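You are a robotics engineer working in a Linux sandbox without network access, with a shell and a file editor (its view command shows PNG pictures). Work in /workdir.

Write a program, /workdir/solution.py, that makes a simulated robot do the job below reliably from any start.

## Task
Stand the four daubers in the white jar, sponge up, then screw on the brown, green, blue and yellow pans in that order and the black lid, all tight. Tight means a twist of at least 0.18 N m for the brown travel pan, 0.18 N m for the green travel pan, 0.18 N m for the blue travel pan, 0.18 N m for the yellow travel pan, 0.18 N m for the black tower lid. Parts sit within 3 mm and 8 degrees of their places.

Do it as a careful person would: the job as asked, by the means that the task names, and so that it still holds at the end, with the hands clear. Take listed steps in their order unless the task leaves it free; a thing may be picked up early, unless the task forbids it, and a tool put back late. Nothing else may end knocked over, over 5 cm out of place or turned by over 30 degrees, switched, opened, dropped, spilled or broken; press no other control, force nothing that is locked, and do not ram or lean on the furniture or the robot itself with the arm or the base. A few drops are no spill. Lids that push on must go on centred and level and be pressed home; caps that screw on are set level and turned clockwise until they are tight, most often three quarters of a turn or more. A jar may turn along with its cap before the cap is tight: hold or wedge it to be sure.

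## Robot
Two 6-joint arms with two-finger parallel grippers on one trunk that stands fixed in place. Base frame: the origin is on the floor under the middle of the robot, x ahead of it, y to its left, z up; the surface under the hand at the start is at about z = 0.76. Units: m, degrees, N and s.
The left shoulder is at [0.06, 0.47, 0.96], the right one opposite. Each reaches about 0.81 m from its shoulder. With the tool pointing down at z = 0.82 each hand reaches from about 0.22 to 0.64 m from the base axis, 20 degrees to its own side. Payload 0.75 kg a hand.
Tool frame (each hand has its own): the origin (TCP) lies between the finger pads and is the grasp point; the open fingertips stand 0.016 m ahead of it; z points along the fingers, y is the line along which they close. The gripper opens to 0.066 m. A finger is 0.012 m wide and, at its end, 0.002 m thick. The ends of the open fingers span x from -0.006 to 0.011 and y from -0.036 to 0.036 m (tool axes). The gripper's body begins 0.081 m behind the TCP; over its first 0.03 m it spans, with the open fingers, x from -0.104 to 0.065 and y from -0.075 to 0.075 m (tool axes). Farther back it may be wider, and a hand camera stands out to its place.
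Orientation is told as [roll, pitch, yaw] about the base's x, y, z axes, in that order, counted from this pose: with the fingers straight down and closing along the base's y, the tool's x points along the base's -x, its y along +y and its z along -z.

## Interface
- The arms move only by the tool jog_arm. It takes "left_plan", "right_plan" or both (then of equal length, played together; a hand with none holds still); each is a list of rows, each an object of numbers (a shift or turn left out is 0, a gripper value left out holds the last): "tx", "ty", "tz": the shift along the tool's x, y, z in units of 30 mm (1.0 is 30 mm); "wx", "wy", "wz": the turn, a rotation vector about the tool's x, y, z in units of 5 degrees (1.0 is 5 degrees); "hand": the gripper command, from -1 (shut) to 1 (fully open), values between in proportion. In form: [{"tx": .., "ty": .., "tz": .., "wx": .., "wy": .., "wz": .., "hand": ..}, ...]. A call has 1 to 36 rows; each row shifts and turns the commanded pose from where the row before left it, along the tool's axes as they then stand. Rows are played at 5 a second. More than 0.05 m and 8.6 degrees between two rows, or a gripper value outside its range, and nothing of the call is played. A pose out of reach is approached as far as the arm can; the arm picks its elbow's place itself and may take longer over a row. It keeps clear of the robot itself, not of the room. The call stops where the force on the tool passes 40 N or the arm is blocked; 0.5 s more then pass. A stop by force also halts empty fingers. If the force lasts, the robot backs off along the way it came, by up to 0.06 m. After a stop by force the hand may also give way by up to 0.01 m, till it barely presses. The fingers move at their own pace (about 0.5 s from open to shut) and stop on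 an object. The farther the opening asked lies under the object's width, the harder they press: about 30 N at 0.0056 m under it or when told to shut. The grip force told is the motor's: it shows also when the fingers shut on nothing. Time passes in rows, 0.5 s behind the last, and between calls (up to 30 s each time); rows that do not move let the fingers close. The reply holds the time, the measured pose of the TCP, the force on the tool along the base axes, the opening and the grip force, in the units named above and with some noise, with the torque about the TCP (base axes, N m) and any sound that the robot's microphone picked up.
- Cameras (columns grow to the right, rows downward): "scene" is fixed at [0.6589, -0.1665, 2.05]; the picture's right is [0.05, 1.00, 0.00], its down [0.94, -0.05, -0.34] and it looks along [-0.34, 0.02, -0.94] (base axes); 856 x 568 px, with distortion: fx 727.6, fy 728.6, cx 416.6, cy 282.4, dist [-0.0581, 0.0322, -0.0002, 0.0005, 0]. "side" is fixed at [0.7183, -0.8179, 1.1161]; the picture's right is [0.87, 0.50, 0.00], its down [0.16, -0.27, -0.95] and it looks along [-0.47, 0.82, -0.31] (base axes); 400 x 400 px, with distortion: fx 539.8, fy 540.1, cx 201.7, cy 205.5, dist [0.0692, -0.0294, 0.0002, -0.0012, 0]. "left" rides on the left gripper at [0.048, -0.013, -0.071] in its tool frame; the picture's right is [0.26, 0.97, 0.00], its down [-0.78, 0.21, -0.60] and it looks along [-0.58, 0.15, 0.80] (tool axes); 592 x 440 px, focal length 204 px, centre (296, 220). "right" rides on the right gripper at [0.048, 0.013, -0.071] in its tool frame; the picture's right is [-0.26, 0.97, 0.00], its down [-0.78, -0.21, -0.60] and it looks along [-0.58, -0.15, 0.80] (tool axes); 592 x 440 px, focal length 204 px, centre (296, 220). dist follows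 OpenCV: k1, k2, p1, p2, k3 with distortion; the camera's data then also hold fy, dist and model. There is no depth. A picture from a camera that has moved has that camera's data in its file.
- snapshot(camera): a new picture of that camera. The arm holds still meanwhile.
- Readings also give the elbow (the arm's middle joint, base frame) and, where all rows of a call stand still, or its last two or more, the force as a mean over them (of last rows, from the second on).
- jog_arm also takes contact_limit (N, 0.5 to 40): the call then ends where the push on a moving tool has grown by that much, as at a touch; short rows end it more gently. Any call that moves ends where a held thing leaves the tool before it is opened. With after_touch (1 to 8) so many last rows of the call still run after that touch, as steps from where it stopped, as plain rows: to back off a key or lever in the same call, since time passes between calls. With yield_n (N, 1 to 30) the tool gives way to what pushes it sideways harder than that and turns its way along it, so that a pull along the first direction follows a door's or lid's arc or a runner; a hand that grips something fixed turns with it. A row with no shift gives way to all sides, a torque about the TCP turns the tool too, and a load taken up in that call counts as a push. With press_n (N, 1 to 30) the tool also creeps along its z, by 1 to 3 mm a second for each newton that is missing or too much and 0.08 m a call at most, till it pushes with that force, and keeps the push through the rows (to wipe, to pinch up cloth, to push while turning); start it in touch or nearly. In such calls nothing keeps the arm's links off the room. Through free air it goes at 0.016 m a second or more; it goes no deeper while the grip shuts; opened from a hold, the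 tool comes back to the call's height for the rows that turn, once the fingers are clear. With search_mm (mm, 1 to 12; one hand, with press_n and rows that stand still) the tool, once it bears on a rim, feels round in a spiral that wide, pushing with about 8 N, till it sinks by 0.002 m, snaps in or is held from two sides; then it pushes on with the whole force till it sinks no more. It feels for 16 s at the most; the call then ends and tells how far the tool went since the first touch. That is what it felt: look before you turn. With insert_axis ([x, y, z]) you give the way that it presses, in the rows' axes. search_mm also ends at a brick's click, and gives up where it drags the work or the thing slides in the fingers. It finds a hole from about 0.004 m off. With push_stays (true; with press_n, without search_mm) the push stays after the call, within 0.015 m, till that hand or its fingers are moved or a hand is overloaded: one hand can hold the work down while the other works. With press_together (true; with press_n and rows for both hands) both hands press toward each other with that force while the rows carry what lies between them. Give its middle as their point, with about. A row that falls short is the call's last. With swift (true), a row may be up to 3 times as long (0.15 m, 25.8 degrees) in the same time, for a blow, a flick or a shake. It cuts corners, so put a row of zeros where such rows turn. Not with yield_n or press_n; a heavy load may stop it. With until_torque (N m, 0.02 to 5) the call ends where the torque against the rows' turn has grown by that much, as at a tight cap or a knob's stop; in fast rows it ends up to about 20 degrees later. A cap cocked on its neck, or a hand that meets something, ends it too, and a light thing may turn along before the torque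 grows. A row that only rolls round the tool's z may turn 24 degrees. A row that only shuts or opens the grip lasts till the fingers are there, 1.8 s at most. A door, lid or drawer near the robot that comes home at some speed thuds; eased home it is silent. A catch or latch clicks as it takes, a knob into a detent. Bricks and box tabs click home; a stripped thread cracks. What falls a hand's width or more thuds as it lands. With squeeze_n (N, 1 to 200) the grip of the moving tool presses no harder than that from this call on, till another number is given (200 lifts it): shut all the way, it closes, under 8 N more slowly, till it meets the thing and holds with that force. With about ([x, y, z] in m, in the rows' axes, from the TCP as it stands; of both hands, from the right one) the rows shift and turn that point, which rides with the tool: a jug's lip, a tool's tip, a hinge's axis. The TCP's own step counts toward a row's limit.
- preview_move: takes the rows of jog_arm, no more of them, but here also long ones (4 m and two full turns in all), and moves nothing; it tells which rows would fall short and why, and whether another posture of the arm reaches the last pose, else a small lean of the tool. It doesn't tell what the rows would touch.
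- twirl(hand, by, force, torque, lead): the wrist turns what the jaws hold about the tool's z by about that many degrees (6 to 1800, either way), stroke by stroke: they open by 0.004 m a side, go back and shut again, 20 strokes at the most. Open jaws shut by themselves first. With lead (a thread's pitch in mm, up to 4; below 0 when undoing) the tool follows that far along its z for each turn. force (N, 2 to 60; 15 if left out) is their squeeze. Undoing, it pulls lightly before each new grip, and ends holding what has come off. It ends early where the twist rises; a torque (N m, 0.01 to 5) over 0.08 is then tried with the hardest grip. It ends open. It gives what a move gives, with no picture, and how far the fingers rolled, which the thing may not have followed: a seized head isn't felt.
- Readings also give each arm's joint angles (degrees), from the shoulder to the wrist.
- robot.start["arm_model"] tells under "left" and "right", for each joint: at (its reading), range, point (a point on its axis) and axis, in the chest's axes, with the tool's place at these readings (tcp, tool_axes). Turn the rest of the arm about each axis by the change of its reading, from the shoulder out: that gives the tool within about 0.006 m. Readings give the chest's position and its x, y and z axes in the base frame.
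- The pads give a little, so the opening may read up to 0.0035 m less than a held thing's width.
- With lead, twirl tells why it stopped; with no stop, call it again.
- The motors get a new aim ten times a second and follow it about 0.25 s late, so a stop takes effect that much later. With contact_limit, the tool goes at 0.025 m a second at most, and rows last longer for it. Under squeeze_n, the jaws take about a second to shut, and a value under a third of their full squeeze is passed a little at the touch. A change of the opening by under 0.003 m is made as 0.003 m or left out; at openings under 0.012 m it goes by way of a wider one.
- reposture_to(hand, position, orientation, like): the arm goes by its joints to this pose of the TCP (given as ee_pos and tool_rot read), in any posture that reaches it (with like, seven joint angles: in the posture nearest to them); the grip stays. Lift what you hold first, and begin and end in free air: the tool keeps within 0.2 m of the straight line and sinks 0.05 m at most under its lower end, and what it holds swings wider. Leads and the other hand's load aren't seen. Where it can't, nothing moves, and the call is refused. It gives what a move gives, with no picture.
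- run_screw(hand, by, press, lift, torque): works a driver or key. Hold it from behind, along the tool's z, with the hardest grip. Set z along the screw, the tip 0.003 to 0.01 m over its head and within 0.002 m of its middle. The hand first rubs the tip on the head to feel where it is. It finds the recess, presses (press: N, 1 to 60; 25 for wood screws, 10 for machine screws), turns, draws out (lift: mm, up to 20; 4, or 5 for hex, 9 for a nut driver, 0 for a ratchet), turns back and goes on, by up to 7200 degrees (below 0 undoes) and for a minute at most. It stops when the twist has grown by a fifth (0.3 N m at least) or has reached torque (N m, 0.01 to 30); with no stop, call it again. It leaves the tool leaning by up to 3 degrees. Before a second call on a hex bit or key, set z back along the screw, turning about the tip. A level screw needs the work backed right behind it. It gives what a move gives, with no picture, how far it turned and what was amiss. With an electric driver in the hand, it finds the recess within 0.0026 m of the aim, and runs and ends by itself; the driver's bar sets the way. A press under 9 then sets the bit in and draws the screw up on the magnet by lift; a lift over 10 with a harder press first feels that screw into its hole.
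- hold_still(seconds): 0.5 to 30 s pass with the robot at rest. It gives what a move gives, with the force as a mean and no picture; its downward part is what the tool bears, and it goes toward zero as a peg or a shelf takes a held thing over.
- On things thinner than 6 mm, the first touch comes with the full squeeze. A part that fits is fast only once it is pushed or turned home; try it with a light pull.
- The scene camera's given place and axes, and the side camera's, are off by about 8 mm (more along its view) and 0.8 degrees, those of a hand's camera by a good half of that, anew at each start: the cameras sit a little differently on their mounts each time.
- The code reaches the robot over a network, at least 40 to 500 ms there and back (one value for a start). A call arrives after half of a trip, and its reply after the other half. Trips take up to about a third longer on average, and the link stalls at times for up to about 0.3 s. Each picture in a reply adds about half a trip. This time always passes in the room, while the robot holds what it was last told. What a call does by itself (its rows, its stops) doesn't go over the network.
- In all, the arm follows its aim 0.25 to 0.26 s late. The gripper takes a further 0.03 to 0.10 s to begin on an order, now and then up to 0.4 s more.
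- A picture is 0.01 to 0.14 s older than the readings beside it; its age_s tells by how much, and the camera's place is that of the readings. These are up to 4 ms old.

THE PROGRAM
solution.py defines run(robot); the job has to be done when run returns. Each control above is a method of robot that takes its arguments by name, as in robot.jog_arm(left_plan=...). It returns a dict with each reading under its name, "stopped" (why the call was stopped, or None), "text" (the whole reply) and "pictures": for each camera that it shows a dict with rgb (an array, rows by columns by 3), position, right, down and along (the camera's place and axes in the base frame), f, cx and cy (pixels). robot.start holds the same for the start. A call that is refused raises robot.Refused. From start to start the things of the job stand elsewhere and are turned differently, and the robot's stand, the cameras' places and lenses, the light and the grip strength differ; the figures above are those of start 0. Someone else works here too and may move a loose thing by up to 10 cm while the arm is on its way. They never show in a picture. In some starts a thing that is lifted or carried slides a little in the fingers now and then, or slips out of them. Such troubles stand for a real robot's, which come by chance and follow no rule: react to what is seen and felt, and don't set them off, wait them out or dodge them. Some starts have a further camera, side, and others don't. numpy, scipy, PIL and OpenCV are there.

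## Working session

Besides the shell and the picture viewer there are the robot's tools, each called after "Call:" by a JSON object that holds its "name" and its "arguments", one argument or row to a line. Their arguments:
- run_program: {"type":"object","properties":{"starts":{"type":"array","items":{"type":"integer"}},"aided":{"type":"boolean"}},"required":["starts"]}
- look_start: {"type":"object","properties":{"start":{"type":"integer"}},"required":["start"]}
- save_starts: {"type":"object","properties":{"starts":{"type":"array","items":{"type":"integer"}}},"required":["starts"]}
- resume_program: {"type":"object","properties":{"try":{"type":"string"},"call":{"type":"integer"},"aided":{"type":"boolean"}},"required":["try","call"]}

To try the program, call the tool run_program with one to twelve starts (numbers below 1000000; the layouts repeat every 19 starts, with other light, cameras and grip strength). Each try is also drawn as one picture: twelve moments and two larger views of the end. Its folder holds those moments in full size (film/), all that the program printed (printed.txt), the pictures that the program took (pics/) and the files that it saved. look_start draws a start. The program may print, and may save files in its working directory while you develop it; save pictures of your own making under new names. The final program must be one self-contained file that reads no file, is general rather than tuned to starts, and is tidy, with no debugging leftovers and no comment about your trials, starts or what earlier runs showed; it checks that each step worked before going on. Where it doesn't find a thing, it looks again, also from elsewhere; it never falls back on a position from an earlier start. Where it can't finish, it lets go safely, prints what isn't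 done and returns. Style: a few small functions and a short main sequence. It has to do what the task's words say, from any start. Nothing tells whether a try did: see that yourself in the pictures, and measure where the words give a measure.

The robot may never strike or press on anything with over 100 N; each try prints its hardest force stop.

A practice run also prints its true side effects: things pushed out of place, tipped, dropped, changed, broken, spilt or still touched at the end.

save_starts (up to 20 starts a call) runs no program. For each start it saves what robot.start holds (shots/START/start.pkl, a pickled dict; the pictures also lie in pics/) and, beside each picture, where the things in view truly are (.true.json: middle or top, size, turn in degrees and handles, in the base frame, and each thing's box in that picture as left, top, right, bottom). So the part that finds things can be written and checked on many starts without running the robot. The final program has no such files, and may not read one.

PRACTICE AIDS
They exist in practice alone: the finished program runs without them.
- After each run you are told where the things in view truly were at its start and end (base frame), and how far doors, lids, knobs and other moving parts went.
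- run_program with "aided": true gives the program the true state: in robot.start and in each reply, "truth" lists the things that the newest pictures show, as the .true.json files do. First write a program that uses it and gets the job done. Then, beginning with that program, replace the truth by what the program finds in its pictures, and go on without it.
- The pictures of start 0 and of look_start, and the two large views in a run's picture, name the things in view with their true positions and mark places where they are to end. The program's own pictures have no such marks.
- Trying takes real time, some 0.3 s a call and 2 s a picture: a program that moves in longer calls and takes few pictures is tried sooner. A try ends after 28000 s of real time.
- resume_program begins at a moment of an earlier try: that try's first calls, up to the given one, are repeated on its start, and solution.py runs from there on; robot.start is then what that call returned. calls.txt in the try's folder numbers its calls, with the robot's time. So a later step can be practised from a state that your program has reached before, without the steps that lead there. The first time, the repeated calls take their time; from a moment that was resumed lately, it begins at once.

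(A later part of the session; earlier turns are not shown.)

```bash
cd /workdir/dev; cat p1_geom.py p2_arm.py
```

```text
import cv2
import numpy as np
from scipy.optimize import least_squares
from scipy.spatial.transform import Rotation
from dbg import *  #dbg

# ---------------------------------------------------------------- geometry
# All places are kept in the board's frame: origin in the middle of its top face, axes near the base's.

UP = np.array([0.0, 0.0, 1.0])
DOWNWARD = np.diag([-1.0, 1.0, -1.0])
BOARD_TOP, BOARD_THICK, BOARD_HALF = 0.766, 0.006, np.array([0.11, 0.26])
PITCH, GRID_FIRST = 0.02, np.array([-0.095, -0.25])


def turn(vector):
    return Rotation.from_rotvec(vector).as_matrix()


def turn_of(matrix):
    return Rotation.from_matrix(matrix).as_rotvec()


def yaw(degrees):
    return turn(UP * np.radians(degrees))


def norm(v):
    return float(np.linalg.norm(v))


def unit(v):
    return v / np.linalg.norm(v, axis=-1, keepdims=True)


def frame(rotation, place):
    pose = np.eye(4)
    pose[:3, :3], pose[:3, 3] = rotation, place
    return pose


def upright(place):
    return frame(np.eye(3), place)


def inverse(pose):
    return frame(pose[:3, :3].T, -pose[:3, :3].T @ pose[:3, 3])


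def carry(pose, points):
    return np.asarray(points) @ pose[:3, :3].T + pose[:3, 3]


def nudged(pose, change):
    """The pose turned about its own origin by change[:3] and shifted by change[3:]."""
    return frame(turn(change[:3]) @ pose[:3, :3], pose[:3, 3] + change[3:])


def gauss_newton(residual, start, steps=3, delta=1e-5):
    x = np.array(start, float)
    for _ in range(steps):
        r = residual(x)
        jacobian = np.stack([(residual(x + delta * e) - r) / delta for e in np.eye(len(x))], 1)
        x -= np.linalg.lstsq(jacobian, r, rcond=None)[0]
    return x, jacobian


class View:
    """A picture, freed of distortion, with the pose of its camera."""

    def __init__(self, picture):
        self.f, self.centre = picture["f"], np.array([picture["cx"], picture["cy"]]) - 0.5
        rgb = np.asarray(picture["rgb"])
        if picture.get("dist") is not None:
            lens = np.array([[self.f, 0, self.centre[0]], [0, picture["fy"], self.centre[1]], [0, 0, 1]])
            plain = lens.copy()
            plain[1, 1] = self.f
            maps = cv2.initUndistortRectifyMap(lens, np.array(picture["dist"], float), None, plain,
                                               rgb.shape[1::-1], cv2.CV_32F)
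            rgb = cv2.remap(rgb, *maps, cv2.INTER_CUBIC, borderMode=cv2.BORDER_REPLICATE)
        self.rgb = rgb.astype(np.float32)
        axes = np.stack([picture[k] for k in ("right", "down", "along")], 1)
        self.told = frame(Rotation.from_matrix(axes).as_matrix(), picture["position"])
        self.pose = self.told
        self.free = np.ones(rgb.shape[:2], bool)

    def project(self, points):
        p = carry(inverse(self.pose), points)
        return p[..., :2] / np.maximum(p[..., 2:], 1e-3) * self.f + self.centre

    def rays(self, pixels):
        p = (np.asarray(pixels, float) - self.centre) / self.f
        return np.concatenate([p, np.ones_like(p[..., :1])], -1)

    def on_plane(self, pixels, height):
        rays = self.rays(pixels) @ self.pose[:3, :3].T
        return self.pose[:3, 3] + rays * (height - self.pose[2, 3]) / np.minimum(rays[..., 2:], -1e-6)

    def sample(self, pixels, image=None):
        image = self.rgb if image is None else image
        flat = np.asarray(pixels, np.float32).reshape(-1, 2)
        padded = np.pad(flat, ((0, 256 - len(flat) % 256), (0, 0))).reshape(-1, 256, 2)
        values = cv2.remap(image, padded, None, cv2.INTER_LINEAR, borderMode=cv2.BORDER_REPLICATE)
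        return values.reshape((-1,) + image.shape[2:])[:len(flat)].reshape(pixels.shape[:-1] + image.shape[2:])

    def shows(self, pixels):
        """Whether these pixels are in the picture and not behind a finger."""
        p = np.round(pixels).astype(int)
        rows, columns = self.free.shape
        inside = (p[..., 0] > 2) & (p[..., 0] < columns - 3) & (p[..., 1] > 2) & (p[..., 1] < rows - 3)
        return inside & self.free[np.clip(p[..., 1], 0, rows - 1), np.clip(p[..., 0], 0, columns - 1)]


# ---------------------------------------------------------------- the board's grid tells where a camera is

def ridge_points(view):
    """Pixels on thin bright lines, and the direction of the line at each."""
    grey = np.log(cv2.GaussianBlur(view.rgb.mean(2), (0, 0), 1.2) + 12)
    gx, gy, xx, xy, yy = (cv2.Sobel(grey, cv2.CV_32F, i, j) / (8 if i + j == 1 else 4)
                          for i, j in ((1, 0), (0, 1), (2, 0), (1, 1), (0, 2)))
    gap = np.hypot((xx - yy) / 2, xy)
    bend = (xx + yy) / 2 - gap
    angle = 0.5 * np.arctan2(2 * xy, xx - yy)
    nx, ny = -np.sin(angle), np.cos(angle)
    shift = -(gx * nx + gy * ny) / np.minimum(bend, -1e-6)
    keep = (bend < -0.005) & (gap > -0.25 * bend) & (np.abs(shift) < 0.55) & view.free
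    rows, columns = np.nonzero(keep)
    normal = np.stack([nx[keep], ny[keep]], 1)
    pixels = np.stack([columns, rows], 1) + normal * shift[keep][:, None]
    one, other = view.sample(pixels[None] + np.array([3, -3])[:, None, None] * normal, grey)
    even = np.abs(one - other) < 1.2 * (grey[keep] - (one + other) / 2)
    even &= view.shows(pixels) & (grey[keep] > np.log(45))
    return pixels[even], (normal[:, ::-1] * [1, -1])[even]


def line_misses(view, pose, rays, family, lines):
    """Distance in pixels from each ray to its grid line (family 0: x is constant, 1: y is)."""
    normals = np.zeros_like(rays)
    normals[np.arange(len(rays)), family] = pose[2, 3]
    normals[:, 2] = lines - pose[:3, 3][family]
    normals = normals @ pose[:3, :3]
    return view.f * (normals * rays).sum(1) / np.hypot(normals[:, 0], normals[:, 1])


def square_up(view, pixels, along, rough):
    """Each point's family of lines, or -1. A rough pose is first turned till the lines run along the axes."""
    rays, start, change = view.rays(pixels), view.pose, np.zeros(3)

    def skews(x):
        axes = (turn(x) @ start[:3, :3])[[1, 0]]
        towards = unit(axes[:, None, :2] - rays[:, :2] * axes[:, None, 2:])
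        return towards[..., 0] * along[:, 1] - towards[..., 1] * along[:, 0]

    for width in (0.15, 0.1, 0.07, 0.05) if rough else ():
        off = np.abs(skews(change))
        family, index = off.argmin(0), np.arange(len(pixels))
        weight = 1 / (1 + (off.min(0) / width) ** 2) / np.sqrt(len(pixels))
        change, _ = gauss_newton(lambda x: np.r_[weight * skews(x)[family, index], 0.02 * x], change, 2)
    view.pose = nudged(start, np.r_[change, 0, 0, 0])
    off = np.abs(skews(change))
    return np.where(off.min(0) < 0.2, off.argmin(0), -1)


def match_pitch(view, pixels, family):
    """Raise or lower and shift the view's pose till the lines fall on the grid."""
    spots = view.on_plane(pixels, 0)[:, :2]
    values, middle = spots[np.arange(len(spots)), family], np.median(spots, 0)
    weight = np.exp(-((spots - middle) ** 2).sum(1) / (2 * 0.08 ** 2))
    height = view.pose[2, 3]
    scales = 1 + np.linspace(-1, 1, 81) * min(0.3, 0.03 / height)
    waves = weight * np.exp(2j * np.pi / PITCH * scales[:, None] * (values - middle[family]))
    sums = np.stack([waves[:, family == k].sum(1) for k in (0, 1)], 1)
    best = np.argmax(np.abs(sums).sum(1))
    place = view.pose[:3, 3]
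    scaled = middle + scales[best] * (place[:2] - middle)
    scaled += GRID_FIRST - middle - np.angle(sums[best]) * PITCH / (2 * np.pi)
    scaled -= np.round((scaled - place[:2]) / PITCH) * PITCH
    view.pose = frame(view.pose[:3, :3], np.r_[scaled, height * scales[best]])


def fit_lines(view, pixels, family):
    """Fit the pose to the nearest grid lines; gives the points that lie on one and the pose's spread."""
    rays, index = view.rays(pixels), np.arange(len(pixels))
    for width, radius in ((2.5, 0.06), (2.0, 0.09), (1.5, 0.14), (1.0, 0.3), (0.7, 1.0), (0.6, 1.0)):
        spots = view.on_plane(pixels, 0)[:, :2]
        first, start = GRID_FIRST[family], view.pose
        lines = first + np.round((spots[index, family] - first) / PITCH) * PITCH
        miss = line_misses(view, start, rays, family, lines)
        weight = np.exp(-((spots - np.median(spots, 0)) ** 2).sum(1) / (2 * radius ** 2)) / (1 + (miss / width) ** 2)
        change, jacobian = gauss_newton(lambda x: np.r_[
            weight * line_misses(view, nudged(start, x), rays, family, lines), x * [30, 30, 30, 200, 200, 200]],
            np.zeros(6), 2)
        view.pose = nudged(start, change)
    return np.abs(miss) < 0.7, np.sqrt(np.diag(np.linalg.inv(jacobian.T @ jacobian)))


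def fit_grid(view, margin):
    """Correct view.pose by the grid, up to whole squares; tells whether enough of the grid was seen."""
    start = view.pose
    pixels, along = ridge_points(view)
    spots = view.on_plane(pixels, 0)
    square = view.f * PITCH * start[2, 3] / ((spots - start[:3, 3]) ** 2).sum(1)
    keep = (np.abs(spots[:, :2]) < BOARD_HALF + margin).all(1) & (square > 6)
    pixels, along = pixels[keep], along[keep]
    for rough in ((False, True) if margin < 0.01 else (True,)):
        view.pose = start
        if len(pixels) < 150:
            break
        family = square_up(view, pixels, along, rough)
        if min((family == 0).sum(), (family == 1).sum()) < 50:
            continue
        if rough:
            match_pitch(view, pixels[family >= 0], family[family >= 0])
        on_line, spread = fit_lines(view, pixels[family >= 0], family[family >= 0])
        drift = np.median(view.on_plane(pixels, 0) - spots[keep], 0)[:2]
        view.pose[:2, 3] -= np.round(drift / PITCH) * PITCH
        counts = np.bincount(family[family >= 0][on_line], minlength=2)
        view.stats = (rough, counts, on_line.mean(), np.degrees(spread[:3].max()), 1000 * spread[3:].max())  #dbg
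        if on_line.mean() > 0.5 and counts.min() > 40 and spread[:3].max() < 0.008 and spread[3:].max() < 0.004:
            return True
    view.pose = start
    return False


def board_outline():
    """Points along the board's edge and the outward direction at each."""
    places, normals = [], []
    for axis, count in ((0, 40), (1, 24)):
        for sign in (-1, 1):
            spots = np.zeros((count, 3))
            spots[:, axis] = sign * BOARD_HALF[axis]
            spots[:, 1 - axis] = np.linspace(-0.97, 0.97, count) * BOARD_HALF[1 - axis]
            places.append(spots)
            normals.append(np.tile(np.eye(3)[axis] * sign, (count, 1)))
    return np.vstack(places), np.vstack(normals)


def outline_score(view, shifts, degrees=0.0):
    """How much brighter it is inside the board's outline than outside, for each shift of that outline."""
    places, normals = np.array(board_outline()) @ yaw(degrees).T
    places = places + np.c_[shifts, np.zeros(len(shifts))][:, None]
    inner, outer = (view.project(places + sign * 0.0045 * normals) for sign in (-1, 1))
    image = np.log(cv2.GaussianBlur(view.rgb[..., 0], (0, 0), 1.0) + 10)
    rise = np.clip(view.sample(inner, image) - view.sample(outer, image), -0.2, 0.5)
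    return (rise * (view.shows(inner) & view.shows(outer))).mean(1)


def lattice(xs, ys):
    return np.stack(np.meshgrid(xs, ys, indexing="ij"), -1).reshape(-1, 2)


def fit_board(view):
    """Correct a rough view.pose by the grid and by the board's outline; tells whether that worked."""
    if not fit_grid(view, 0.03):
        return False
    shifts = lattice(np.arange(-3, 4), np.arange(-3, 4)) * PITCH
    scores = outline_score(view, shifts)
    view.pose[:2, 3] -= shifts[scores.argmax()]
    best, second = np.sort(scores)[:-3:-1]
    view.margin = (best, second)  #dbg
    return best - second > 0.015 and fit_grid(view, 0.005)


def find_board(view):
    """The board's pose in the base frame, from a view of the whole table; None if it isn't seen."""
    view.pose = nudged(view.told, np.r_[0, 0, 0, 0, 0, -BOARD_TOP])
    shifts = lattice(np.arange(0.2, 0.6, 0.006), np.arange(-0.35, 0.35, 0.006))
    scores = {degrees: outline_score(view, shifts, degrees) for degrees in np.arange(-14, 15, 2)}
    degrees = max(scores, key=lambda d: scores[d].max())
    board = frame(yaw(degrees), np.r_[shifts[scores[degrees].argmax()], BOARD_TOP])
    view.pose = inverse(board) @ view.told
    view.margin = scores[degrees].max()  #dbg
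    if scores[degrees].max() < 0.12:
        return None
    fit_outline(view)
    return board


def find_edges(view, image, pixels, normals, reach, falls=0.0):
    """The steepest rise of the image near each pixel along its normal, and how steep. A fall counts by that share."""
    offsets = np.arange(-reach - 1.5, reach + 1.6, 0.5)
    rise = 2 * np.gradient(view.sample(pixels[:, None] + offsets[:, None] * normals[:, None], image), axis=1)
    slope = np.maximum(np.maximum(rise, -falls * rise), 1e-3)
    peak = offsets[(slope * np.exp(-(offsets / (1.2 * reach)) ** 2) * (np.abs(offsets) <= reach)).argmax(1)]
    weight = slope ** 3 * (np.abs(offsets - peak[:, None]) <= 1.5)
    return pixels + (weight @ offsets / weight.sum(1))[:, None] * normals, slope[offsets == peak[:, None]]


def fit_outline(view):
    """Correct a far camera's pose by the board's edges."""
    (places, outward), start, change = board_outline(), view.pose, np.zeros(6)
    image = cv2.GaussianBlur(view.rgb[..., 0], (0, 0), 1.2)
    normals = unit(view.project(places - 0.001 * outward) - view.project(places))

    def seen(x):
        view.pose = nudged(start, x)
        return view.project(places)

    for reach in (14, 10, 6, 3):
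        found, slope = find_edges(view, image, seen(change), normals, reach)
        for width in (reach / 2, reach / 4, reach / 8):
            weight = np.minimum(1, slope / 5) / np.sqrt(1 + (((seen(change) - found) * normals).sum(1) / width) ** 2)
            change, _ = gauss_newton(
                lambda x: np.r_[weight * ((seen(x) - found) * normals).sum(1), x / 0.01], change, 1)
    seen(change)
from p1_geom import *
import copy, itertools

# ---------------------------------------------------------------- the arms

JOINTS = [0, 1, 3, 4, 5, 6]
LIMITS = np.radians([[-165, -95, 22, -165, 14, -171], [165, 66, 165, 165, 120, 171]])
FRICTION = np.radians([0.23, 0.65, 0.42, 0.09, 0.07, 0.2])
TIP = np.array([0, 0, 0.02])
MOUNTS = {"left": frame(turn([-0.5437, -0.4185, 1.2641]), [0.04829, -0.01288, -0.07107]),
          "right": frame(turn([-0.4483, -0.5821, 1.7592]), [0.04805, 0.0129, -0.07119])}
FINGER = np.array([[13.2, 11.8, -8], [8.8, 0, 16], [-1.6, 0, 16], [-16.1, 3.9, -25]]) / 1000


class Chain:
    """Forward and inverse kinematics of one arm, in the base frame."""

    def __init__(self, model, chest):
        self.at = np.radians(model["at"])[JOINTS]
        self.points = np.array(model["point"])[JOINTS] + chest
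        self.axes = unit(np.array(model["axis"])[JOINTS])
        axes = Rotation.from_matrix(np.array(model["tool_axes"]).T).as_matrix()
        self.tool = frame(axes, np.array(model["tcp"]) + chest)
        upper, fore, self.hand = np.linalg.norm(np.diff([*self.points[[1, 2, 4]], self.tool[:3, 3]], axis=0), axis=1)
        self.reach = upper + fore

    def forward(self, angles):
        """The tool's pose, and how it turns and shifts with each joint."""
        pose, axes, points = np.eye(4), [], []
        turns = turn(self.axes * (angles - self.at)[:, None])
        for axis, point, rotation in zip(self.axes, self.points, turns):
            axes.append(pose[:3, :3] @ axis)
            points.append(carry(pose, point))
            pose = pose @ frame(rotation, point - rotation @ point)
        pose = pose @ self.tool
        return pose, np.c_[axes, np.cross(axes, pose[:3, 3] - np.array(points))].T

    def solve(self, goal, angles):
        """Joint angles near the given ones for this tool pose, or None."""
        for _ in range(40):
            pose, jacobian = self.forward(angles)
            miss = np.r_[turn_of(goal[:3, :3] @ pose[:3, :3].T), goal[:3, 3] - pose[:3, 3]]
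            if norm(miss) < 1e-6:
                return angles
            step = np.linalg.solve(jacobian.T @ jacobian + 1e-6 * np.eye(6), jacobian.T @ miss)
            angles = angles + step * min(1, 0.4 / np.abs(step).max())
        return None


def read_pose(reply, side):
    rotation = Rotation.from_euler("xyz", reply[side + "_tool_rot"], degrees=True).as_matrix()
    return frame(rotation @ DOWNWARD, reply[side + "_ee_pos"])


def rows_between(a, b):
    """The row from one pose to the next; halved where it would be too long."""
    step = inverse(a) @ b
    values = np.r_[step[:3, 3] / 0.03, np.degrees(turn_of(step[:3, :3])) / 5]
    if max(norm(values[:3]), norm(values[3:])) > 1.65:
        middle = nudged(a, change_between(a, b) / 2)
        return rows_between(a, middle) + rows_between(middle, b)
    return [dict(zip(("tx", "ty", "tz", "wx", "wy", "wz"), values.tolist()))]


def change_between(a, b):
    return np.r_[turn_of(b[:3, :3] @ a[:3, :3].T), b[:3, 3] - a[:3, 3]]


def eased(rows):
    """Shares of a way that takes so many rows at full pace, starting and ending gently."""
    count = int(np.ceil(rows)) + 2
    pace = np.minimum(1, np.minimum((np.arange(count) + 1) / 2, (count - np.arange(count)) ** 2 / 9))
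    return np.cumsum(pace) / pace.sum()


def finger_outlines(side, opening):
    """The edges of both fingers as the hand's camera sees them, in the tool's frame."""
    sign = 1 if side == "right" else -1
    return [(FINGER + [0, opening / 2, 0]) * [1, s * sign, 1] for s in (1, -1)]


def fit_mount(views, side, opening):
    """The camera's pose in the tool's frame, from the open fingers' edges in a few pictures; or None."""
    view = copy.copy(views[0])
    grey = cv2.GaussianBlur(np.max([v.rgb.mean(2) for v in views], 0), (0, 0), 0.9)
    edges = [(a + (b - a) * share, (b - a) * np.sign(a[1])) for outline in finger_outlines(side, opening)
             for a, b in zip(outline, outline[1:]) for share in np.linspace(0.15, 0.85, 12)]
    points, along = np.array(edges).transpose(1, 0, 2)
    view.pose = mount = MOUNTS[side]
    normals = unit(view.project(points + along * 1e-3) - view.project(points))[:, ::-1] * [-1, 1]
    shifts = np.array(list(itertools.product(np.arange(-0.016, 0.0161, 0.001), repeat=3)))
    pixels, image = view.project(points - shifts[:, None]), np.log(cv2.GaussianBlur(grey, (0, 0), 1.2) + 8)
    steps = view.sample(pixels + 3 * normals, image) - view.sample(pixels - 3 * normals, image)
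    change = np.r_[0, 0, 0, shifts[np.clip(steps, -0.3, 0.6).mean(1).argmax()]]

    def seen(x):
        view.pose = nudged(mount, x)
        return view.project(points)

    for reach in (5, 3.5, 3):
        offsets = np.linspace(-reach, reach, 33)
        values = view.sample(seen(change)[:, None] + offsets[:, None] * normals[:, None], grey)
        slope = np.maximum(np.gradient(values, axis=1), 1e-3) ** 3
        found = seen(change) + (slope @ offsets / slope.sum(1))[:, None] * normals
        clear = values[:, -1] > 1.5 * values[:, 0] + 8
        fit = least_squares(lambda x: np.r_[((seen(x) - found) * normals).sum(1) * clear / 0.6,
                                            x / np.repeat([0.005, 0.005], 3)], change, loss="soft_l1", x_scale=0.001)
        change = fit.x
    good = clear & (np.abs(fit.fun[:-6]) < 1)
    return nudged(mount, change) if good.reshape(6, -1).mean(1).min() > 0.4 else None


class Trouble(Exception):
    """A step did not work out."""


class Arm:
    """One arm, steered in the board's frame. Each look at the grid improves its calibration."""

    def __init__(self, robot, side):
        self.robot, self.side, self.sign = robot, side, 1 if side == "left" else -1
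        self.chain = Chain(robot.start["arm_model"][side], np.array(robot.start["chest position"]))
        self.base, self.mount = upright(-UP * BOARD_TOP), MOUNTS[side]
        self.errors, self.looks, self.rest = np.zeros(12), [], np.zeros(6)
        self.slack, self.landings = np.zeros(6), 0
        self.load, self.release, self.failed_grips = None, 0.066, []
        self.read(robot.start)

    def read(self, reply):
        angles = np.radians(reply[self.side + "_joint angles"])[JOINTS]
        solved = self.chain.solve(read_pose(reply, self.side), angles)
        self.reply, self.angles = reply, angles if solved is None else solved
        self.opening = reply[self.side + "_gripper_width"]

    def model(self, angles, errors):
        """The tool's true pose for these joint readings."""
        return nudged(np.eye(4), errors[6:]) @ self.base @ self.chain.forward(angles + errors[:6])[0]

    @property
    def pose(self):
        return nudged(self.model(self.angles, self.errors), self.rest)

    @property
    def stand(self):
        """The pose of the robot's base, as calibrated so far."""
        return nudged(np.eye(4), self.errors[6:]) @ self.base

    def solve(self, goal, near):
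        """The joint readings at which the tool truly has this pose, or None."""
        angles = self.chain.solve(inverse(self.stand) @ nudged(goal, -self.rest), near + self.errors[:6])
        return None if angles is None else angles - self.errors[:6]

    @property
    def shoulder(self):
        return carry(self.stand, self.chain.points[1])

    def spare_reach(self, goal):
        return self.chain.reach - norm(carry(goal, -UP * self.chain.hand) - self.shoulder)

    def posture(self, goal):
        """Joint readings for this pose with the wrist bent downward and each joint well in its range, or None."""
        if self.spare_reach(goal) < 0:
            return None
        way = goal[:3, 3] - self.shoulder
        angles = self.solve(goal, np.r_[-self.sign * np.arctan2(way[1], way[0]), np.radians([20, 70, 0, 70, 0])])
        if angles is None:
            return None
        if angles[4] < 0:
            angles = angles * [1, 1, 1, 1, -1, 1] + [0, 0, 0, np.pi, 0, np.pi]
        angles = (angles + np.pi) % (2 * np.pi) - np.pi
        return angles if ((angles > LIMITS[0]) & (angles < LIMITS[1])).all() else None

    def route(self, goal, stride=0.035, swing=7.0):
        """Joint readings along the straight way to the goal."""
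        start = self.pose
        bend = norm(change_between(start, goal)[:3])
        end = self.solve(goal, self.angles) if bend < 0.1 else self.posture(goal)
        if end is None:
            raise Trouble("a pose is out of reach")
        shift, sweep = goal[:3, 3] - start[:3, 3], np.abs(end - self.angles)[3:].max()
        way = [self.angles]
        for share in eased(max(norm(shift) / stride, np.degrees(max(bend, sweep)) / swing)):
            angles = self.angles + share * (end - self.angles)
            rotation = turn(self.rest[:3]) @ self.model(angles, self.errors)[:3, :3]
            way.append(self.solve(frame(rotation, start[:3, 3] + share * shift), angles))
            if way[-1] is None:
                raise Trouble("a way is out of reach")
        return way

    def jog(self, rows, **options):
        for i in range(0, len(rows), 36):
            try:
                self.read(self.robot.jog_arm(**{self.side + "_plan": rows[i:i + 36]}, **options))
            except self.robot.Refused as refusal:
                raise Trouble(str(refusal))
            if self.reply["stopped"] or "press_n" in options:
                self.slack, self.landings = np.zeros(6), 0
            if self.reply["stopped"]:
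                raise Trouble(self.reply["stopped"])

    def follow(self, way):
        """Lead the joints along this way. Each aim runs ahead by the joint's friction, and is eased at the end.

        Where the arm lands is partly chance, so the sag is taken as a running mean of the last landings.
        """
        aims, lead = [way[0] + self.slack], self.slack
        for a, b in zip(way, way[1:]):
            moving = (np.abs(b - a) > 2e-4) | (np.abs(way[-1] - a) > 5e-4) & (np.sign(b - a) == np.sign(way[-1] - a))
            lead = np.where(moving, np.sign(b - a) * FRICTION, lead)
            aims.append(b + lead)
        poses = [self.chain.forward(aim)[0] for aim in aims + [aims[-1], aims[-1], way[-1]]]
        self.jog([row for a, b in zip(poses, poses[1:]) for row in rows_between(a, b)])
        self.landings = 1 if np.abs(way[-1] - way[0])[:5].max() > 0.2 else min(self.landings + 1, 2.5)
        self.slack = (way[-1] - self.angles) * (1 - 1 / self.landings)

    def miss(self, goal):
        """The way, in the tool's axes, from the fingertips to where the goal has them."""
        return carry(inverse(self.pose) @ goal, TIP) - TIP

    def trim(self, miss):
        """Shift the fingertips sideways by the wrist alone, which sticks less than the large joints."""
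        pose, jacobian = self.chain.forward(self.angles)
        shifts = pose[:3, :3].T @ (jacobian[3:] + np.cross(jacobian[:3].T, pose[:3, :3] @ TIP).T)
        step = np.linalg.solve(shifts[:2, 3:5], miss[:2])
        self.follow([self.angles, self.angles + np.r_[0, 0, 0, np.clip(step, -0.02, 0.02), 0]])

    def move(self, goal, within=0.012, stride=0.035):
        """Go straight to the goal, and correct till the fingertips are that near (along the tool, or 1.6 mm)."""
        trace = []  #dbg
        self.follow(self.route(goal, stride))
        for attempt in range(8):
            miss, bend = self.miss(goal), norm(change_between(self.pose, goal)[:3])
            trace.append(np.round(miss * 1000, 1))  #dbg
            deep_enough = abs(miss[2]) < max(within, 0.0016) and bend < max(0.03, 5 * within)
            if deep_enough and norm(miss[:2]) < within:
                break
            if deep_enough and norm(miss[:2]) < 0.003:
                self.trim(miss)
            elif attempt > 1 and norm(miss) > max(within, 0.01):
                raise Trouble("the %s arm is held up" % self.side)
            else:
                self.follow(self.route(goal, stride))
        if within < 0.003 and len(trace) > 3: say("   move", within * 1000, *trace, "%.1f" % np.degrees(bend))  #dbg

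    def grip(self, opening, **options):
        self.jog([{"hand": float(np.clip(opening / 0.033 - 1, -1, 1))}, {}, {}], **options)

    def snapshot(self):
        before = read_pose(self.reply, self.side)  #dbg
        self.read(self.robot.hold_still(seconds=0.5))
        if norm((read_pose(self.reply, self.side) - before)[:3, 3]) > 0.0005: say("   crept", (read_pose(self.reply, self.side) - before)[:3, 3] * 1000)  #dbg
        view = View(self.robot.snapshot(camera=self.side)["pictures"][self.side])
        self.place_view(view)
        return view

    def place_view(self, view):
        """Give the view its expected pose, and mask the fingers in it."""
        hidden, view.pose = np.zeros(view.free.shape, np.uint8), self.mount
        for outline in finger_outlines(self.side, self.opening):
            outer, tip, heel, inner = view.project(outline)
            corners = [tip + 12 * (outer - tip), tip, heel, heel + 5 * (inner - heel)]
            corners.append([corners[0][0], corners[3][1]])
            cv2.fillPoly(hidden, [np.round(corners).astype(np.int32)], 1)
        view.free, view.pose = cv2.dilate(hidden, np.ones((7, 7))) == 0, self.pose @ self.mount

    def look(self):
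        """A picture with its camera's pose corrected by the grid, where that is in view."""
        view = self.snapshot()
        expected = view.pose
        if fit_grid(view, 0.005) and norm((view.pose - expected)[:3, 3]) < 0.008:
            self.learn(view)
        else:
            view.pose = expected
            say("   (no grid)")  #dbg
        self.robot.note(pose=view.pose, tool=self.pose, mount=self.mount, opening=self.opening, side=self.side)  #dbg
        if norm((view.pose - expected)[:3, 3]) > 0.0015: say("   look", self.robot.pics, (view.pose - expected)[:3, 3] * 1000)  #dbg
        return view

    def learn(self, view):
        seen = view.pose @ inverse(self.mount)
        self.looks = [(angles, pose) for angles, pose in self.looks if norm(angles - self.angles) > 0.06][-24:]
        self.looks.append((self.angles, seen))
        scale = np.repeat([0.002, 0.0005], 3)
        doubt = np.r_[[0.01] * 3, [0.05] * 3, 0.005, 0.005, 0.02, [0.02] * 3]

        def misses(x):
            return np.array([change_between(self.model(angles, x), pose) / scale for angles, pose in self.looks])

        weight = 1 / np.sqrt(1 + (misses(self.errors) ** 2).mean(1, keepdims=True) / 9 * (len(self.looks) > 4))
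        self.errors, _ = gauss_newton(lambda x: np.r_[(weight * misses(x)).ravel(), x / doubt], self.errors, 2)
        self.rest = change_between(self.model(self.angles, self.errors), seen)
```

```bash
cd /workdir/dev; cat p3_parts.py p4_find.py p5_plan.py
```

```text
from p2_arm import *
import collections

# ---------------------------------------------------------------- the parts
# Each is a turned shape with its foot at the origin: corners of its profile (radius and height in mm), and for
# each face between two corners how strongly it stands out from the board in the part's own tone.

PAN = [(0, 0, 0), (26.5, 0, 0), (27.1, 2.3, 1), (27.1, 12.4, 0), (27, 13.5, 0), (24.2, 13.5, 0), (24.2, 18.55, 0),
       (22.05, 18.55, 1), (0, 18.55, 0)]
SPONGE = [(7.25, 18.9, 1), (7.25, 24.2, 1), (4.6, 28, 1), (0, 28, 0)]
PROFILES = {
    "jar": [(0, 0, 1), (27.05, 1.2, 1), (27.05, 28.7, 1), (24.2, 28.7, 1), (24.2, 34, 1), (22.2, 34, 0.6),
            (22.2, 4.8, -1), (0, 4.8, 0)],
    "lid": [(0, 0, -1), (26.9, 0.1, -1), (26.9, 12.3, -1), (25.6, 13.7, -1), (0, 13.7, 0)],
    "dauber": [(0, 0, -1), (7, 0.5, -1), (7, 18.9, 1)] + SPONGE,
    "sponge": [(0, 0, 0), (7, 0.5, 0), (7, 18.9, 1)] + SPONGE,
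    "brown": PAN, "green": PAN, "blue": PAN, "yellow": PAN}
TONES = {"jar": [1, 0, 0], "lid": [0.2, 0.6, 0.2], "dauber": [0, 1, 0], "brown": [1, -0.5, -0.5],
         "green": [-0.4, 1, -0.6], "blue": [-0.8, 0, 0.8], "yellow": [0.5, 0.5, -1], "sponge": [1, 1, -2]}

# How far a fit may turn (about x, y, z) and shift a part from the pose that it starts with.
RESTING = np.array([0.005, 0.005, 0.1, 0.02, 0.02, 0.0002])
SLID = np.array([0.005, 0.005, 0.005, 0.003, 0.003, 0.002])
HELD = np.array([0.03, 0.03, 0.03, 0.003, 0.003, 0.0007])
FREE = np.array([0.1, 0.1, 0.1, 0.02, 0.02, 0.005])


def profile(kind):
    return np.array(PROFILES[kind], float) * [0.001, 0.001, 1]


def height(kind):
    return profile(kind)[:, 1].max()


def radius(kind):
    return profile(kind)[:, 0].max()


class Part(collections.namedtuple("Part", "kind pose level")):
    """A loose part, or the tower by its top part, whose foot is then level above the jar's."""

    @property
    def foot(self):
        return carry(self.pose, -UP * self.level)

    @property
    def top(self):
        return carry(self.pose, UP * height(self.kind))

    @property
    def tilt(self):
        return np.degrees(np.arccos(min(self.pose[2, 2], 1)))

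    def at(self, pose):
        return self._replace(pose=pose)


def first_face(kind, eye, rays):
    """Distance along each ray (in the part's frame) to the first face it meets, and that face's level; else 0."""
    corners = profile(kind)
    (r0, z0, level), (r1, z1, _) = corners[:-1].T, corners[1:].T
    z1 = np.where(z1 == z0, z1 + 1e-6, z1)
    slope, rays = (r1 - r0) / (z1 - z0), rays[..., None, :]
    start, rate = r0 + slope * (eye[2] - z0), slope * rays[..., 2]
    a, b = (rays[..., :2] ** 2).sum(-1) - rate ** 2, rays[..., :2] @ eye[:2] - start * rate
    square = b ** 2 - a * (eye[:2] @ eye[:2] - start ** 2)
    hits = (-b + np.array([1, -1]).reshape((2,) + (1,) * b.ndim) * np.sqrt(np.maximum(square, 0))) / a
    share = (eye[2] + hits * rays[..., 2] - z0) / (z1 - z0)
    hits = np.where((square > 0) & (share >= 0) & (share <= 1), hits, np.inf).min(0)
    return hits.min(-1), np.where(np.isfinite(hits.min(-1)), level[hits.argmin(-1)], 0)


def outline(kind, view, pose):
    """Points of the part (in its frame) that show as an edge, and there the way in the picture to the higher tone."""
    corners, eye = profile(kind), carry(inverse(pose), view.pose[:3, 3])
    angles = np.linspace(0, 2 * np.pi, 72 if radius(kind) > 0.01 else 28, endpoint=False)
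    around = np.stack([np.cos(angles), np.sin(angles), 0 * angles], 1)
    points = [r * around + z * UP for r, z, _ in corners[1:-1]]
    along = [np.cross(UP, around)] * len(points)
    for (r0, z0, _), (r1, z1, _) in zip(corners, corners[1:]):
        if r0 == r1 and z1 - z0 > 0.004 and norm(eye[:2]) > r0:
            heights = np.arange(z0 + 0.001, z1, 0.002)[:, None]
            for angle in np.arctan2(eye[1], eye[0]) + np.array([1, -1]) * np.arccos(r0 / norm(eye[:2])):
                points.append(r0 * np.array([np.cos(angle), np.sin(angle), 0]) + heights * UP)
                along.append(UP + 0 * heights)
    points, along = np.vstack(points), np.vstack(along)
    pixels = view.project(carry(pose, points))
    normals = unit(view.project(carry(pose, points + along * 1e-4)) - pixels)[:, ::-1] * [1, -1]
    rays = view.rays(pixels + np.array([0.1, -0.1, 1.5, -1.5])[:, None, None] * normals)
    _, levels = first_face(kind, eye, rays @ (pose[:3, :3].T @ view.pose[:3, :3]).T)
    step, wide = levels[0] - levels[1], levels[2] - levels[3]
    distance, _ = first_face(kind, eye, points - eye)
    keep = (np.abs(step) > 0.3) & (step * wide > 0) & (distance > 0.995)
    return points[keep], (normals * np.sign(step)[:, None])[keep]


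def tone(view, kind):
    """The picture in the part's own tone. A sponge is often shaded, so it goes by its pale hue alone."""
    rgb = view.rgb
    if kind == "sponge":
        rgb = 100 * np.log(cv2.GaussianBlur(rgb, (0, 0), 0.7).clip(0) + 25)
        rgb[np.ptp(rgb, axis=2) > 55] = 0
    return cv2.GaussianBlur(rgb @ np.float32(TONES[kind]), (0, 0), 0.7)


def fit_part(kind, view, pose, doubt, reaches=(6, 4, 2.5, 2)):
    """Fit the part's tilt and place to its edges. Gives the pose and the share of its edges that were found."""
    image, change = tone(view, kind), np.zeros(6)
    for reach in reaches:
        points, normals = outline(kind, view, nudged(pose, change))
        pixels = view.project(carry(nudged(pose, change), points))
        shown = view.shows(pixels)
        if shown.sum() < (7 if kind == "sponge" else 12):
            return pose, 0.0
        points, normals = points[shown], normals[shown]
        found, slope = find_edges(view, image, pixels[shown], normals, reach, 0.6 if kind == "lid" else 0)

        def misses(x):
            return ((view.project(carry(nudged(pose, x), points)) - found) * normals).sum(1)

        clear = np.minimum(1, slope / 3)
        for width in (reach / 2, reach / 4):
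            weight = clear / np.sqrt(1 + (misses(change) / width) ** 2)
            change, _ = gauss_newton(lambda x: np.r_[weight * misses(x), x / doubt], change, 1)
    close = max(0.8, 0.0007 * view.f / norm((view.pose - pose)[:3, 3]))
    return nudged(pose, change), float(np.mean(clear * (np.abs(misses(change)) < close)))


def divider_angle(view, jar, level=0.0256):
    """The turn, in degrees about the jar's axis, of the bright cross that divides it, and how clearly it shows."""
    angles = np.radians(np.arange(0, 360, 1.0))
    spokes = np.stack([np.cos(angles), np.sin(angles), 0 * angles], 1)[:, None]
    points = spokes * np.linspace(0.005, 0.019, 12)[:, None] + level * UP
    beside = np.cross(UP, spokes) * 0.0022
    pixels = view.project(carry(jar, [points, points + beside, points - beside]))
    on, one, other = view.sample(pixels, tone(view, "jar"))
    ridge = np.clip(np.log((on + 10) / (np.maximum(one, other) + 10)), -0.2, 0.5).reshape(4, 90, -1).mean((0, 2))
    return float(ridge.argmax()), float(ridge.max())
from p3_parts import *
import functools

# ---------------------------------------------------------------- finding the parts
# Colours are told against the board's grey: log brightness, log red over green and log blue over green.

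COLOURS = {"jar": (0.3, 0.045, -0.045), "dauber": (0.2, 0.075, -0.145), "lid": (-0.8, 0.045, 0.01),
           "brown": (-0.3, 0.34, -0.33), "green": (-0.32, -0.38, -0.68), "blue": (0.05, -0.44, 0.34),
           "yellow": (-0.08, 0.22, -1.1), "body": (-1.05, 0.03, 0.02)}
SPREADS = {"jar": (0.15, 0.05, 0.05), "dauber": (0.5, 0.055, 0.055), "lid": (0.25, 0.08, 0.08),
           "body": (0.3, 0.1, 0.1)}
RINGS = {"jar": (21.5, 25.5, 31, 37), "dauber": (0, 4.6, 9.5, 13), "lid": (0, 25, 31, 38)}
PAN_RINGS = (0, 20, 25, 32)
AREA, CELL = np.array([0.21, 0.38]), 0.0015


def at_height(spots, level):
    return np.concatenate([spots, np.full(spots.shape[:-1] + (1,), level)], -1)


def circle(out, step):
    """Points so far out from the z axis, one every so many degrees."""
    return np.array([yaw(degrees)[:, 0] for degrees in range(0, 360, step)]) * out


@functools.lru_cache(maxsize=8)
def likeness(view, kind):
    """For each pixel, from 0 to 1, how much it has the part's colour."""
    pixels = view.project(at_height(lattice(np.arange(-0.1, 0.1, 0.007), np.arange(-0.25, 0.25, 0.007)), 0))
    board = view.sample(pixels[view.shows(pixels)] if view.shows(pixels).sum() > 20 else pixels)
    colourful = np.ptp(np.log(board + 8), axis=1)
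    board = board[colourful <= max(0.25, np.percentile(colourful, 20))]
    grey = np.median(board[board.mean(1) >= np.percentile(board.mean(1), 35)], 0)
    ratio = np.log((cv2.GaussianBlur(view.rgb, (0, 0), 0.8).clip(0) + 8) / (grey + 8))
    colour = np.stack([ratio.mean(2), ratio[..., 0] - ratio[..., 1], ratio[..., 2] - ratio[..., 1]], 2)
    off = (colour - COLOURS[kind]) / SPREADS.get(kind, (0.35, 0.1, 0.13))
    return np.float32(np.exp(-(off ** 2).sum(2) / 2) * view.free)


def spot_tops(view, kind, level, count):
    """The likeliest places of the part's top at this height, each with a score."""
    xs, ys = (np.arange(-half, half, CELL) for half in AREA)
    spots = at_height(lattice(xs, ys), level).reshape(len(xs), len(ys), 3)
    pixels = view.project(spots)
    image = view.sample(pixels, likeness(view, kind)) * np.float32(view.shows(pixels))
    out = np.hypot(*np.mgrid[-26:27, -26:27]) * CELL * 1000
    a, b, c, d = RINGS.get(kind, PAN_RINGS)
    inner, outer = (out >= a) & (out <= b), (out >= c) & (out <= d)
    score = cv2.filter2D(image, -1, np.float32(inner / inner.sum() - outer / outer.sum()))
    peaks = (score == cv2.dilate(score, np.ones((int(b / 1.5) * 2 + 1,) * 2))) & (score > 0.15)
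    return sorted(zip(score[peaks], spots[peaks]), key=lambda peak: -peak[0])[:count]


def beyond_board(place):
    return place[:2] - np.clip(place[:2], -BOARD_HALF, BOARD_HALF)


def ground(place):
    return -BOARD_THICK if beyond_board(place).any() else 0.0


def lying(azimuth):
    return yaw(azimuth) @ turn([0, np.pi / 2, 0])


def lying_azimuths(view, sponge):
    """The ways in which a lying dauber with this sponge may point, going by its dark body."""
    body = at_height(lattice(np.linspace(-0.021, -0.007, 8), np.linspace(-0.005, 0.005, 5)), 0)
    points = np.array([sponge + body @ yaw(azimuth).T for azimuth in range(0, 360, 5)])
    dark = view.sample(view.project(points), likeness(view, "body")).mean(1)
    return 5 * dark.argmax() + np.array([0, -12, 12]) if dark.max() > 0.33 else []


def resting_poses(kind, view, top, level):
    """The ways in which the part, so high on a tower, can rest with its top on the line of sight to this point."""
    pixel, reach = view.project(top), 0.0235 if kind == "dauber" else height(kind)

    def under(rotation, foot):
        on_top = view.on_plane(pixel, foot + rotation[2, 2] * (level + reach))
        return frame(rotation, on_top - rotation[:, 2] * reach)

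    place = under(np.eye(3), 0)[:3, 3]
    gaps = np.abs(place[:2]) - BOARD_HALF
    gap, outward = gaps.max(), np.eye(3)[gaps.argmax()] * np.sign(place[gaps.argmax()])
    poses = [under(np.eye(3), foot) for foot, fits in ((0, gap < 0.006), (-BOARD_THICK, gap > radius(kind) - 0.007))
             if fits]
    if kind == "dauber":
        foot = ground(place) + radius(kind)
        poses += [under(lying(azimuth), foot) for azimuth in lying_azimuths(view, view.on_plane(pixel, foot))]
    elif -0.006 < gap < 0.035:
        tilt = np.arctan2(BOARD_THICK, radius(kind) + max(gap - 0.18 * (level + reach), 0))
        poses.append(under(turn(np.cross(UP, outward) * tilt), radius(kind) * np.sin(tilt) - BOARD_THICK))
    return poses


def lettered(view, lid):
    """Whether the lid's white lettering shows on it."""
    spots = lattice(*[np.arange(-0.024, 0.024, 0.001)] * 2)
    out = np.hypot(*spots.T)
    grey = view.sample(view.project(carry(lid, at_height(spots, height("lid"))))).mean(1)
    return np.percentile(grey[out < 0.016], 92) > 1.3 * np.percentile(grey[(out > 0.02) & (out < 0.024)], 85)


def fit_resting(kind, view, pose):
    reach = max(5, round(min(0.008, radius(kind) * 0.7) * view.f / norm((view.pose - pose)[:3, 3])))
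    return fit_part(kind, view, pose, RESTING, sorted({reach, 5, 3, 2}, reverse=True))


def coloured(kind, view, pose):
    """How much a ring on the top of the part in this pose has the part's colour."""
    out, down = (5.5, 5) if kind == "dauber" else (np.mean(RINGS.get(kind, PAN_RINGS)[:2]), 2)
    ring = circle(out / 1000, 20) + UP * (height(kind) - down / 1000)
    return view.sample(view.project(carry(pose, ring)), likeness(view, kind)).mean()


def merit(kind, view, pose, quality):
    """How good a fit is. A dauber's body hardly shows on a dark ground, so the colour of its sponge counts too."""
    return quality + (0.5 * coloured(kind, view, pose) if kind == "dauber" else 0)


def still_there(view, part):
    """The part, fitted anew, if the view shows it within a few millimetres of its place; else None."""
    pose, quality = fit_resting(part.kind, view, part.pose)
    say("   still", part.kind, "q %.2f colour %.2f" % (quality, coloured(part.kind, view, pose)), (pose - part.pose)[:3, 3] * 1000)  #dbg
    sure = quality > (0.45 if coloured(part.kind, view, pose) > 0.25 else 0.75)
    return part.at(pose) if sure and norm((pose - part.pose)[:3, 3]) < 0.006 else None


def best_fit(kind, view, top, level):
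    """The likeliest resting pose with the part's top about here, and its quality. A gleam can put the lid's top off."""
    def likelihood(fit):
        pose, quality = fit
        gap = (np.abs(pose[:2, 3]) - BOARD_HALF).max()
        would_tip = pose[2, 2] > 0.999 and pose[2, 3] > level - 0.002 and gap > 0.001
        would_settle = 0.9 < pose[2, 2] < 0.999 and gap < -0.006
        return merit(kind, view, pose, quality) - 0.2 * (would_tip or would_settle)

    tops = [top, *(top + circle(0.009, 60))] if kind == "lid" else [top]
    poses = [pose for top in tops for pose in resting_poses(kind, view, top, level)]
    return max((fit_resting(kind, view, pose) for pose in poses), key=likelihood, default=(None, 0))


def find_parts(kind, view, level=0.0):
    """The parts of this kind that rest in the view, likeliest first."""
    found = []
    for score, top in spot_tops(view, kind, height(kind) + level, 8):
        pose, quality = best_fit(kind, view, top, level)
        sure = score * quality > (0.12 if kind in ("jar", "lid") else 0.25) and quality > 0.4
        if sure and (kind != "lid" or lettered(view, pose)):
            found.append((score * quality, Part(kind, pose, level)))
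    return [part for _, part in sorted(found, key=lambda f: -f[0])]
from p4_find import *

# ---------------------------------------------------------------- grips and ways that keep clear of things

ROLL_AXIS = 0.003
HOVER = 0.055
# For each kind: the height on its axis at which it is gripped, and the opening with which the fingers come.
GRIPS = {"jar": (0.014, 0.066), "dauber": (0.0185, 0.026), "cap": (0.0095, 0.066)}
Grip = collections.namedtuple("Grip", "along opening lean")


def box(low, high, step=0.012):
    sides = [np.linspace(a, b, int((b - a) / step) + 2) for a, b in zip(low, high)]
    return np.stack(np.meshgrid(*sides), -1).reshape(-1, 3)


HAND_BODY = np.vstack([
    box([-0.022, -0.075, -0.1], [0.028, 0.075, -0.07]), box([0.04, -0.026, -0.087], [0.065, 0.026, -0.062]),
    box([-0.022, -0.025, -0.2], [0.028, 0.025, -0.1], 0.025),
    box([-0.021, -0.021, -0.023], [0.021, 0.021, 0]) @ turn([0, np.radians(25), 0]).T + [-0.0825, 0, -0.105]])
FINGER_BODY = np.array([(x, y, z) for z, back, front, thick in (
    (16, -4, 10, 3), (10, -6, 11, 5), (4, -8, 12, 8), (-8, -11, 14, 13), (-25, -17, 18, 18), (-45, -20, 25, 25))
    for x in np.linspace(back, front, 4) for y in (0, thick)]) / 1000
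# The robot keeps this box round its hand off the platform that carries the arms.
HAND_GUARD, PLATFORM_FRONT, PLATFORM_TOP = box([-0.043, -0.075, -0.13], [0.047, 0.075, -0.05], 0.03), 0.159, 0.85


def pointing(place, azimuth, lean=0.0):
    """The tool's pose with its fingers down and then leaned toward the azimuth."""
    return frame(yaw(azimuth) @ turn([0, -np.radians(lean), 0]) @ DOWNWARD, place)


def raised(pose, rise):
    return upright(UP * rise) @ pose


def grip_pose(pose, grip, azimuth):
    """Where the tool is when it holds a part that has this pose."""
    return pose @ pointing(UP * grip.along, azimuth, grip.lean) @ upright([-ROLL_AXIS, 0, -0.012])


def fingers(opening):
    one = FINGER_BODY + [0, opening / 2, 0]
    return np.vstack([one, one * [1, -1, 1]])


def shell(part):
    """Points round the foot and the top of a part."""
    ring = circle(radius(part.kind), 30)
    return carry(part.pose, np.vstack([ring - UP * part.level, ring + UP * height(part.kind)]))


def gap_to(points, parts):
    """The least distance from these points to the parts, each taken as upright columns."""
    gap = 1.0
    for part in parts:
        top = shell(part)[:, 2].max()
        for middle in np.linspace(part.foot, part.top, 1 if part.tilt < 3 else 3):
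            aside = np.hypot(*(points - middle)[:, :2].T) - radius(part.kind)
            gap = min(gap, np.maximum(aside, points[:, 2] - top).min())
    return gap


def clearance(arm, tool, opening, parts):
    """How far the hand stays from the parts, the board and the robot's platform."""
    body = carry(tool, HAND_BODY)
    guard = carry(inverse(arm.stand) @ tool, np.vstack([HAND_GUARD, HAND_BODY]))
    front = PLATFORM_FRONT + 0.03 * norm(tool[:2, 2])
    off_platform = np.maximum(guard[:, 0] - front, guard[:, 2] - PLATFORM_TOP).min()
    off_board = np.maximum(body[:, 2], (np.abs(body[:, :2]) - BOARD_HALF).max(1)).min()
    return min(gap_to(np.vstack([body, carry(tool, fingers(opening))]), parts), off_platform, off_board,
               body[:, 2].min() + BOARD_THICK)


def best_azimuth(arm, part, grip, others, spare):
    """The best way round to have this grip on the part, within reach and clear of the others; or None."""
    ranked = []
    for azimuth in range(0, 360, 10):
        tool = grip_pose(part.pose, grip, azimuth)
        if tool[2, 2] > -0.5 or abs(tool[2, 1]) > 0.4 or arm.spare_reach(tool) < spare:
            continue
        gap = clearance(arm, tool, grip.opening, others)
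        untried = all(norm(change_between(failed, tool) * np.repeat([2, 60], 3)) > 1 for failed in arm.failed_grips)
        if gap > 0.003 and untried:
            tips_and_sight = carry(tool, [[0, grip.opening / 2, 0], [0, -grip.opening / 2, 0], [-0.06, 0, 0]])
            outside = sum(norm(beyond_board(point)) for point in tips_and_sight)
            backward = tool[:2, 0] @ unit((tool[:3, 3] - arm.shoulder)[:2])
            ranked.append((3 * backward + 100 * outside + 30 * abs(tool[2, 1]) - 1000 * min(gap, 0.012), azimuth, tool))
    for _, azimuth, tool in sorted(ranked, key=lambda r: r[0]):
        if all(arm.posture(raised(tool, rise)) is not None for rise in (0, HOVER + 0.015)):
            return azimuth
    return None


def grip_for(part, lean=0.0):
    along, opening = GRIPS.get(part.kind, GRIPS["cap"])
    return Grip(0.012 if part.tilt > 45 else along, opening, lean)


def travel(arm, goal, parts, within=0.012):
    """Take the hand and its load to the goal, passing over all the parts."""
    start, end = arm.pose, arm.posture(goal)
    if end is None:
        raise Trouble("a pose is out of the %s arm's reach" % arm.side)
    if norm((goal - start)[:2, 3]) > 0.012 or norm(change_between(start, goal)[:3]) > 0.1:
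        points = np.vstack([HAND_BODY, fingers(arm.opening)] + ([shell(arm.load)] if arm.load else []))
        hang = max(-(points @ arm.model(angles, arm.errors)[2, :3]).min() for angles in np.linspace(arm.angles, end, 9))
        level = hang + max([0.0] + [part.top[2] for part in parts]) + 0.012
        if start[2, 3] < level - 0.003:
            arm.move(raised(start, level - start[2, 3]), 0.005)
        if goal[2, 3] < level - 0.003:
            arm.move(raised(goal, level - goal[2, 3]))
    arm.move(goal, within)


def lower(arm, goal):
    """Go down to the goal, or till the load bears on something."""
    stalls = 0
    while stalls < 2 and arm.pose[2, 3] > goal[2, 3] + 0.0015:
        before = arm.pose[2, 3]
        step = min(before - goal[2, 3], 0.008)
        arm.follow(arm.route(raised(goal, before - goal[2, 3] - step), 0.004))
        stalls = stalls + 1 if before - arm.pose[2, 3] < 0.3 * step else 0


def heading(arm, place):
    way = place - arm.shoulder
    return np.degrees(np.arctan2(way[1], way[0]))
```

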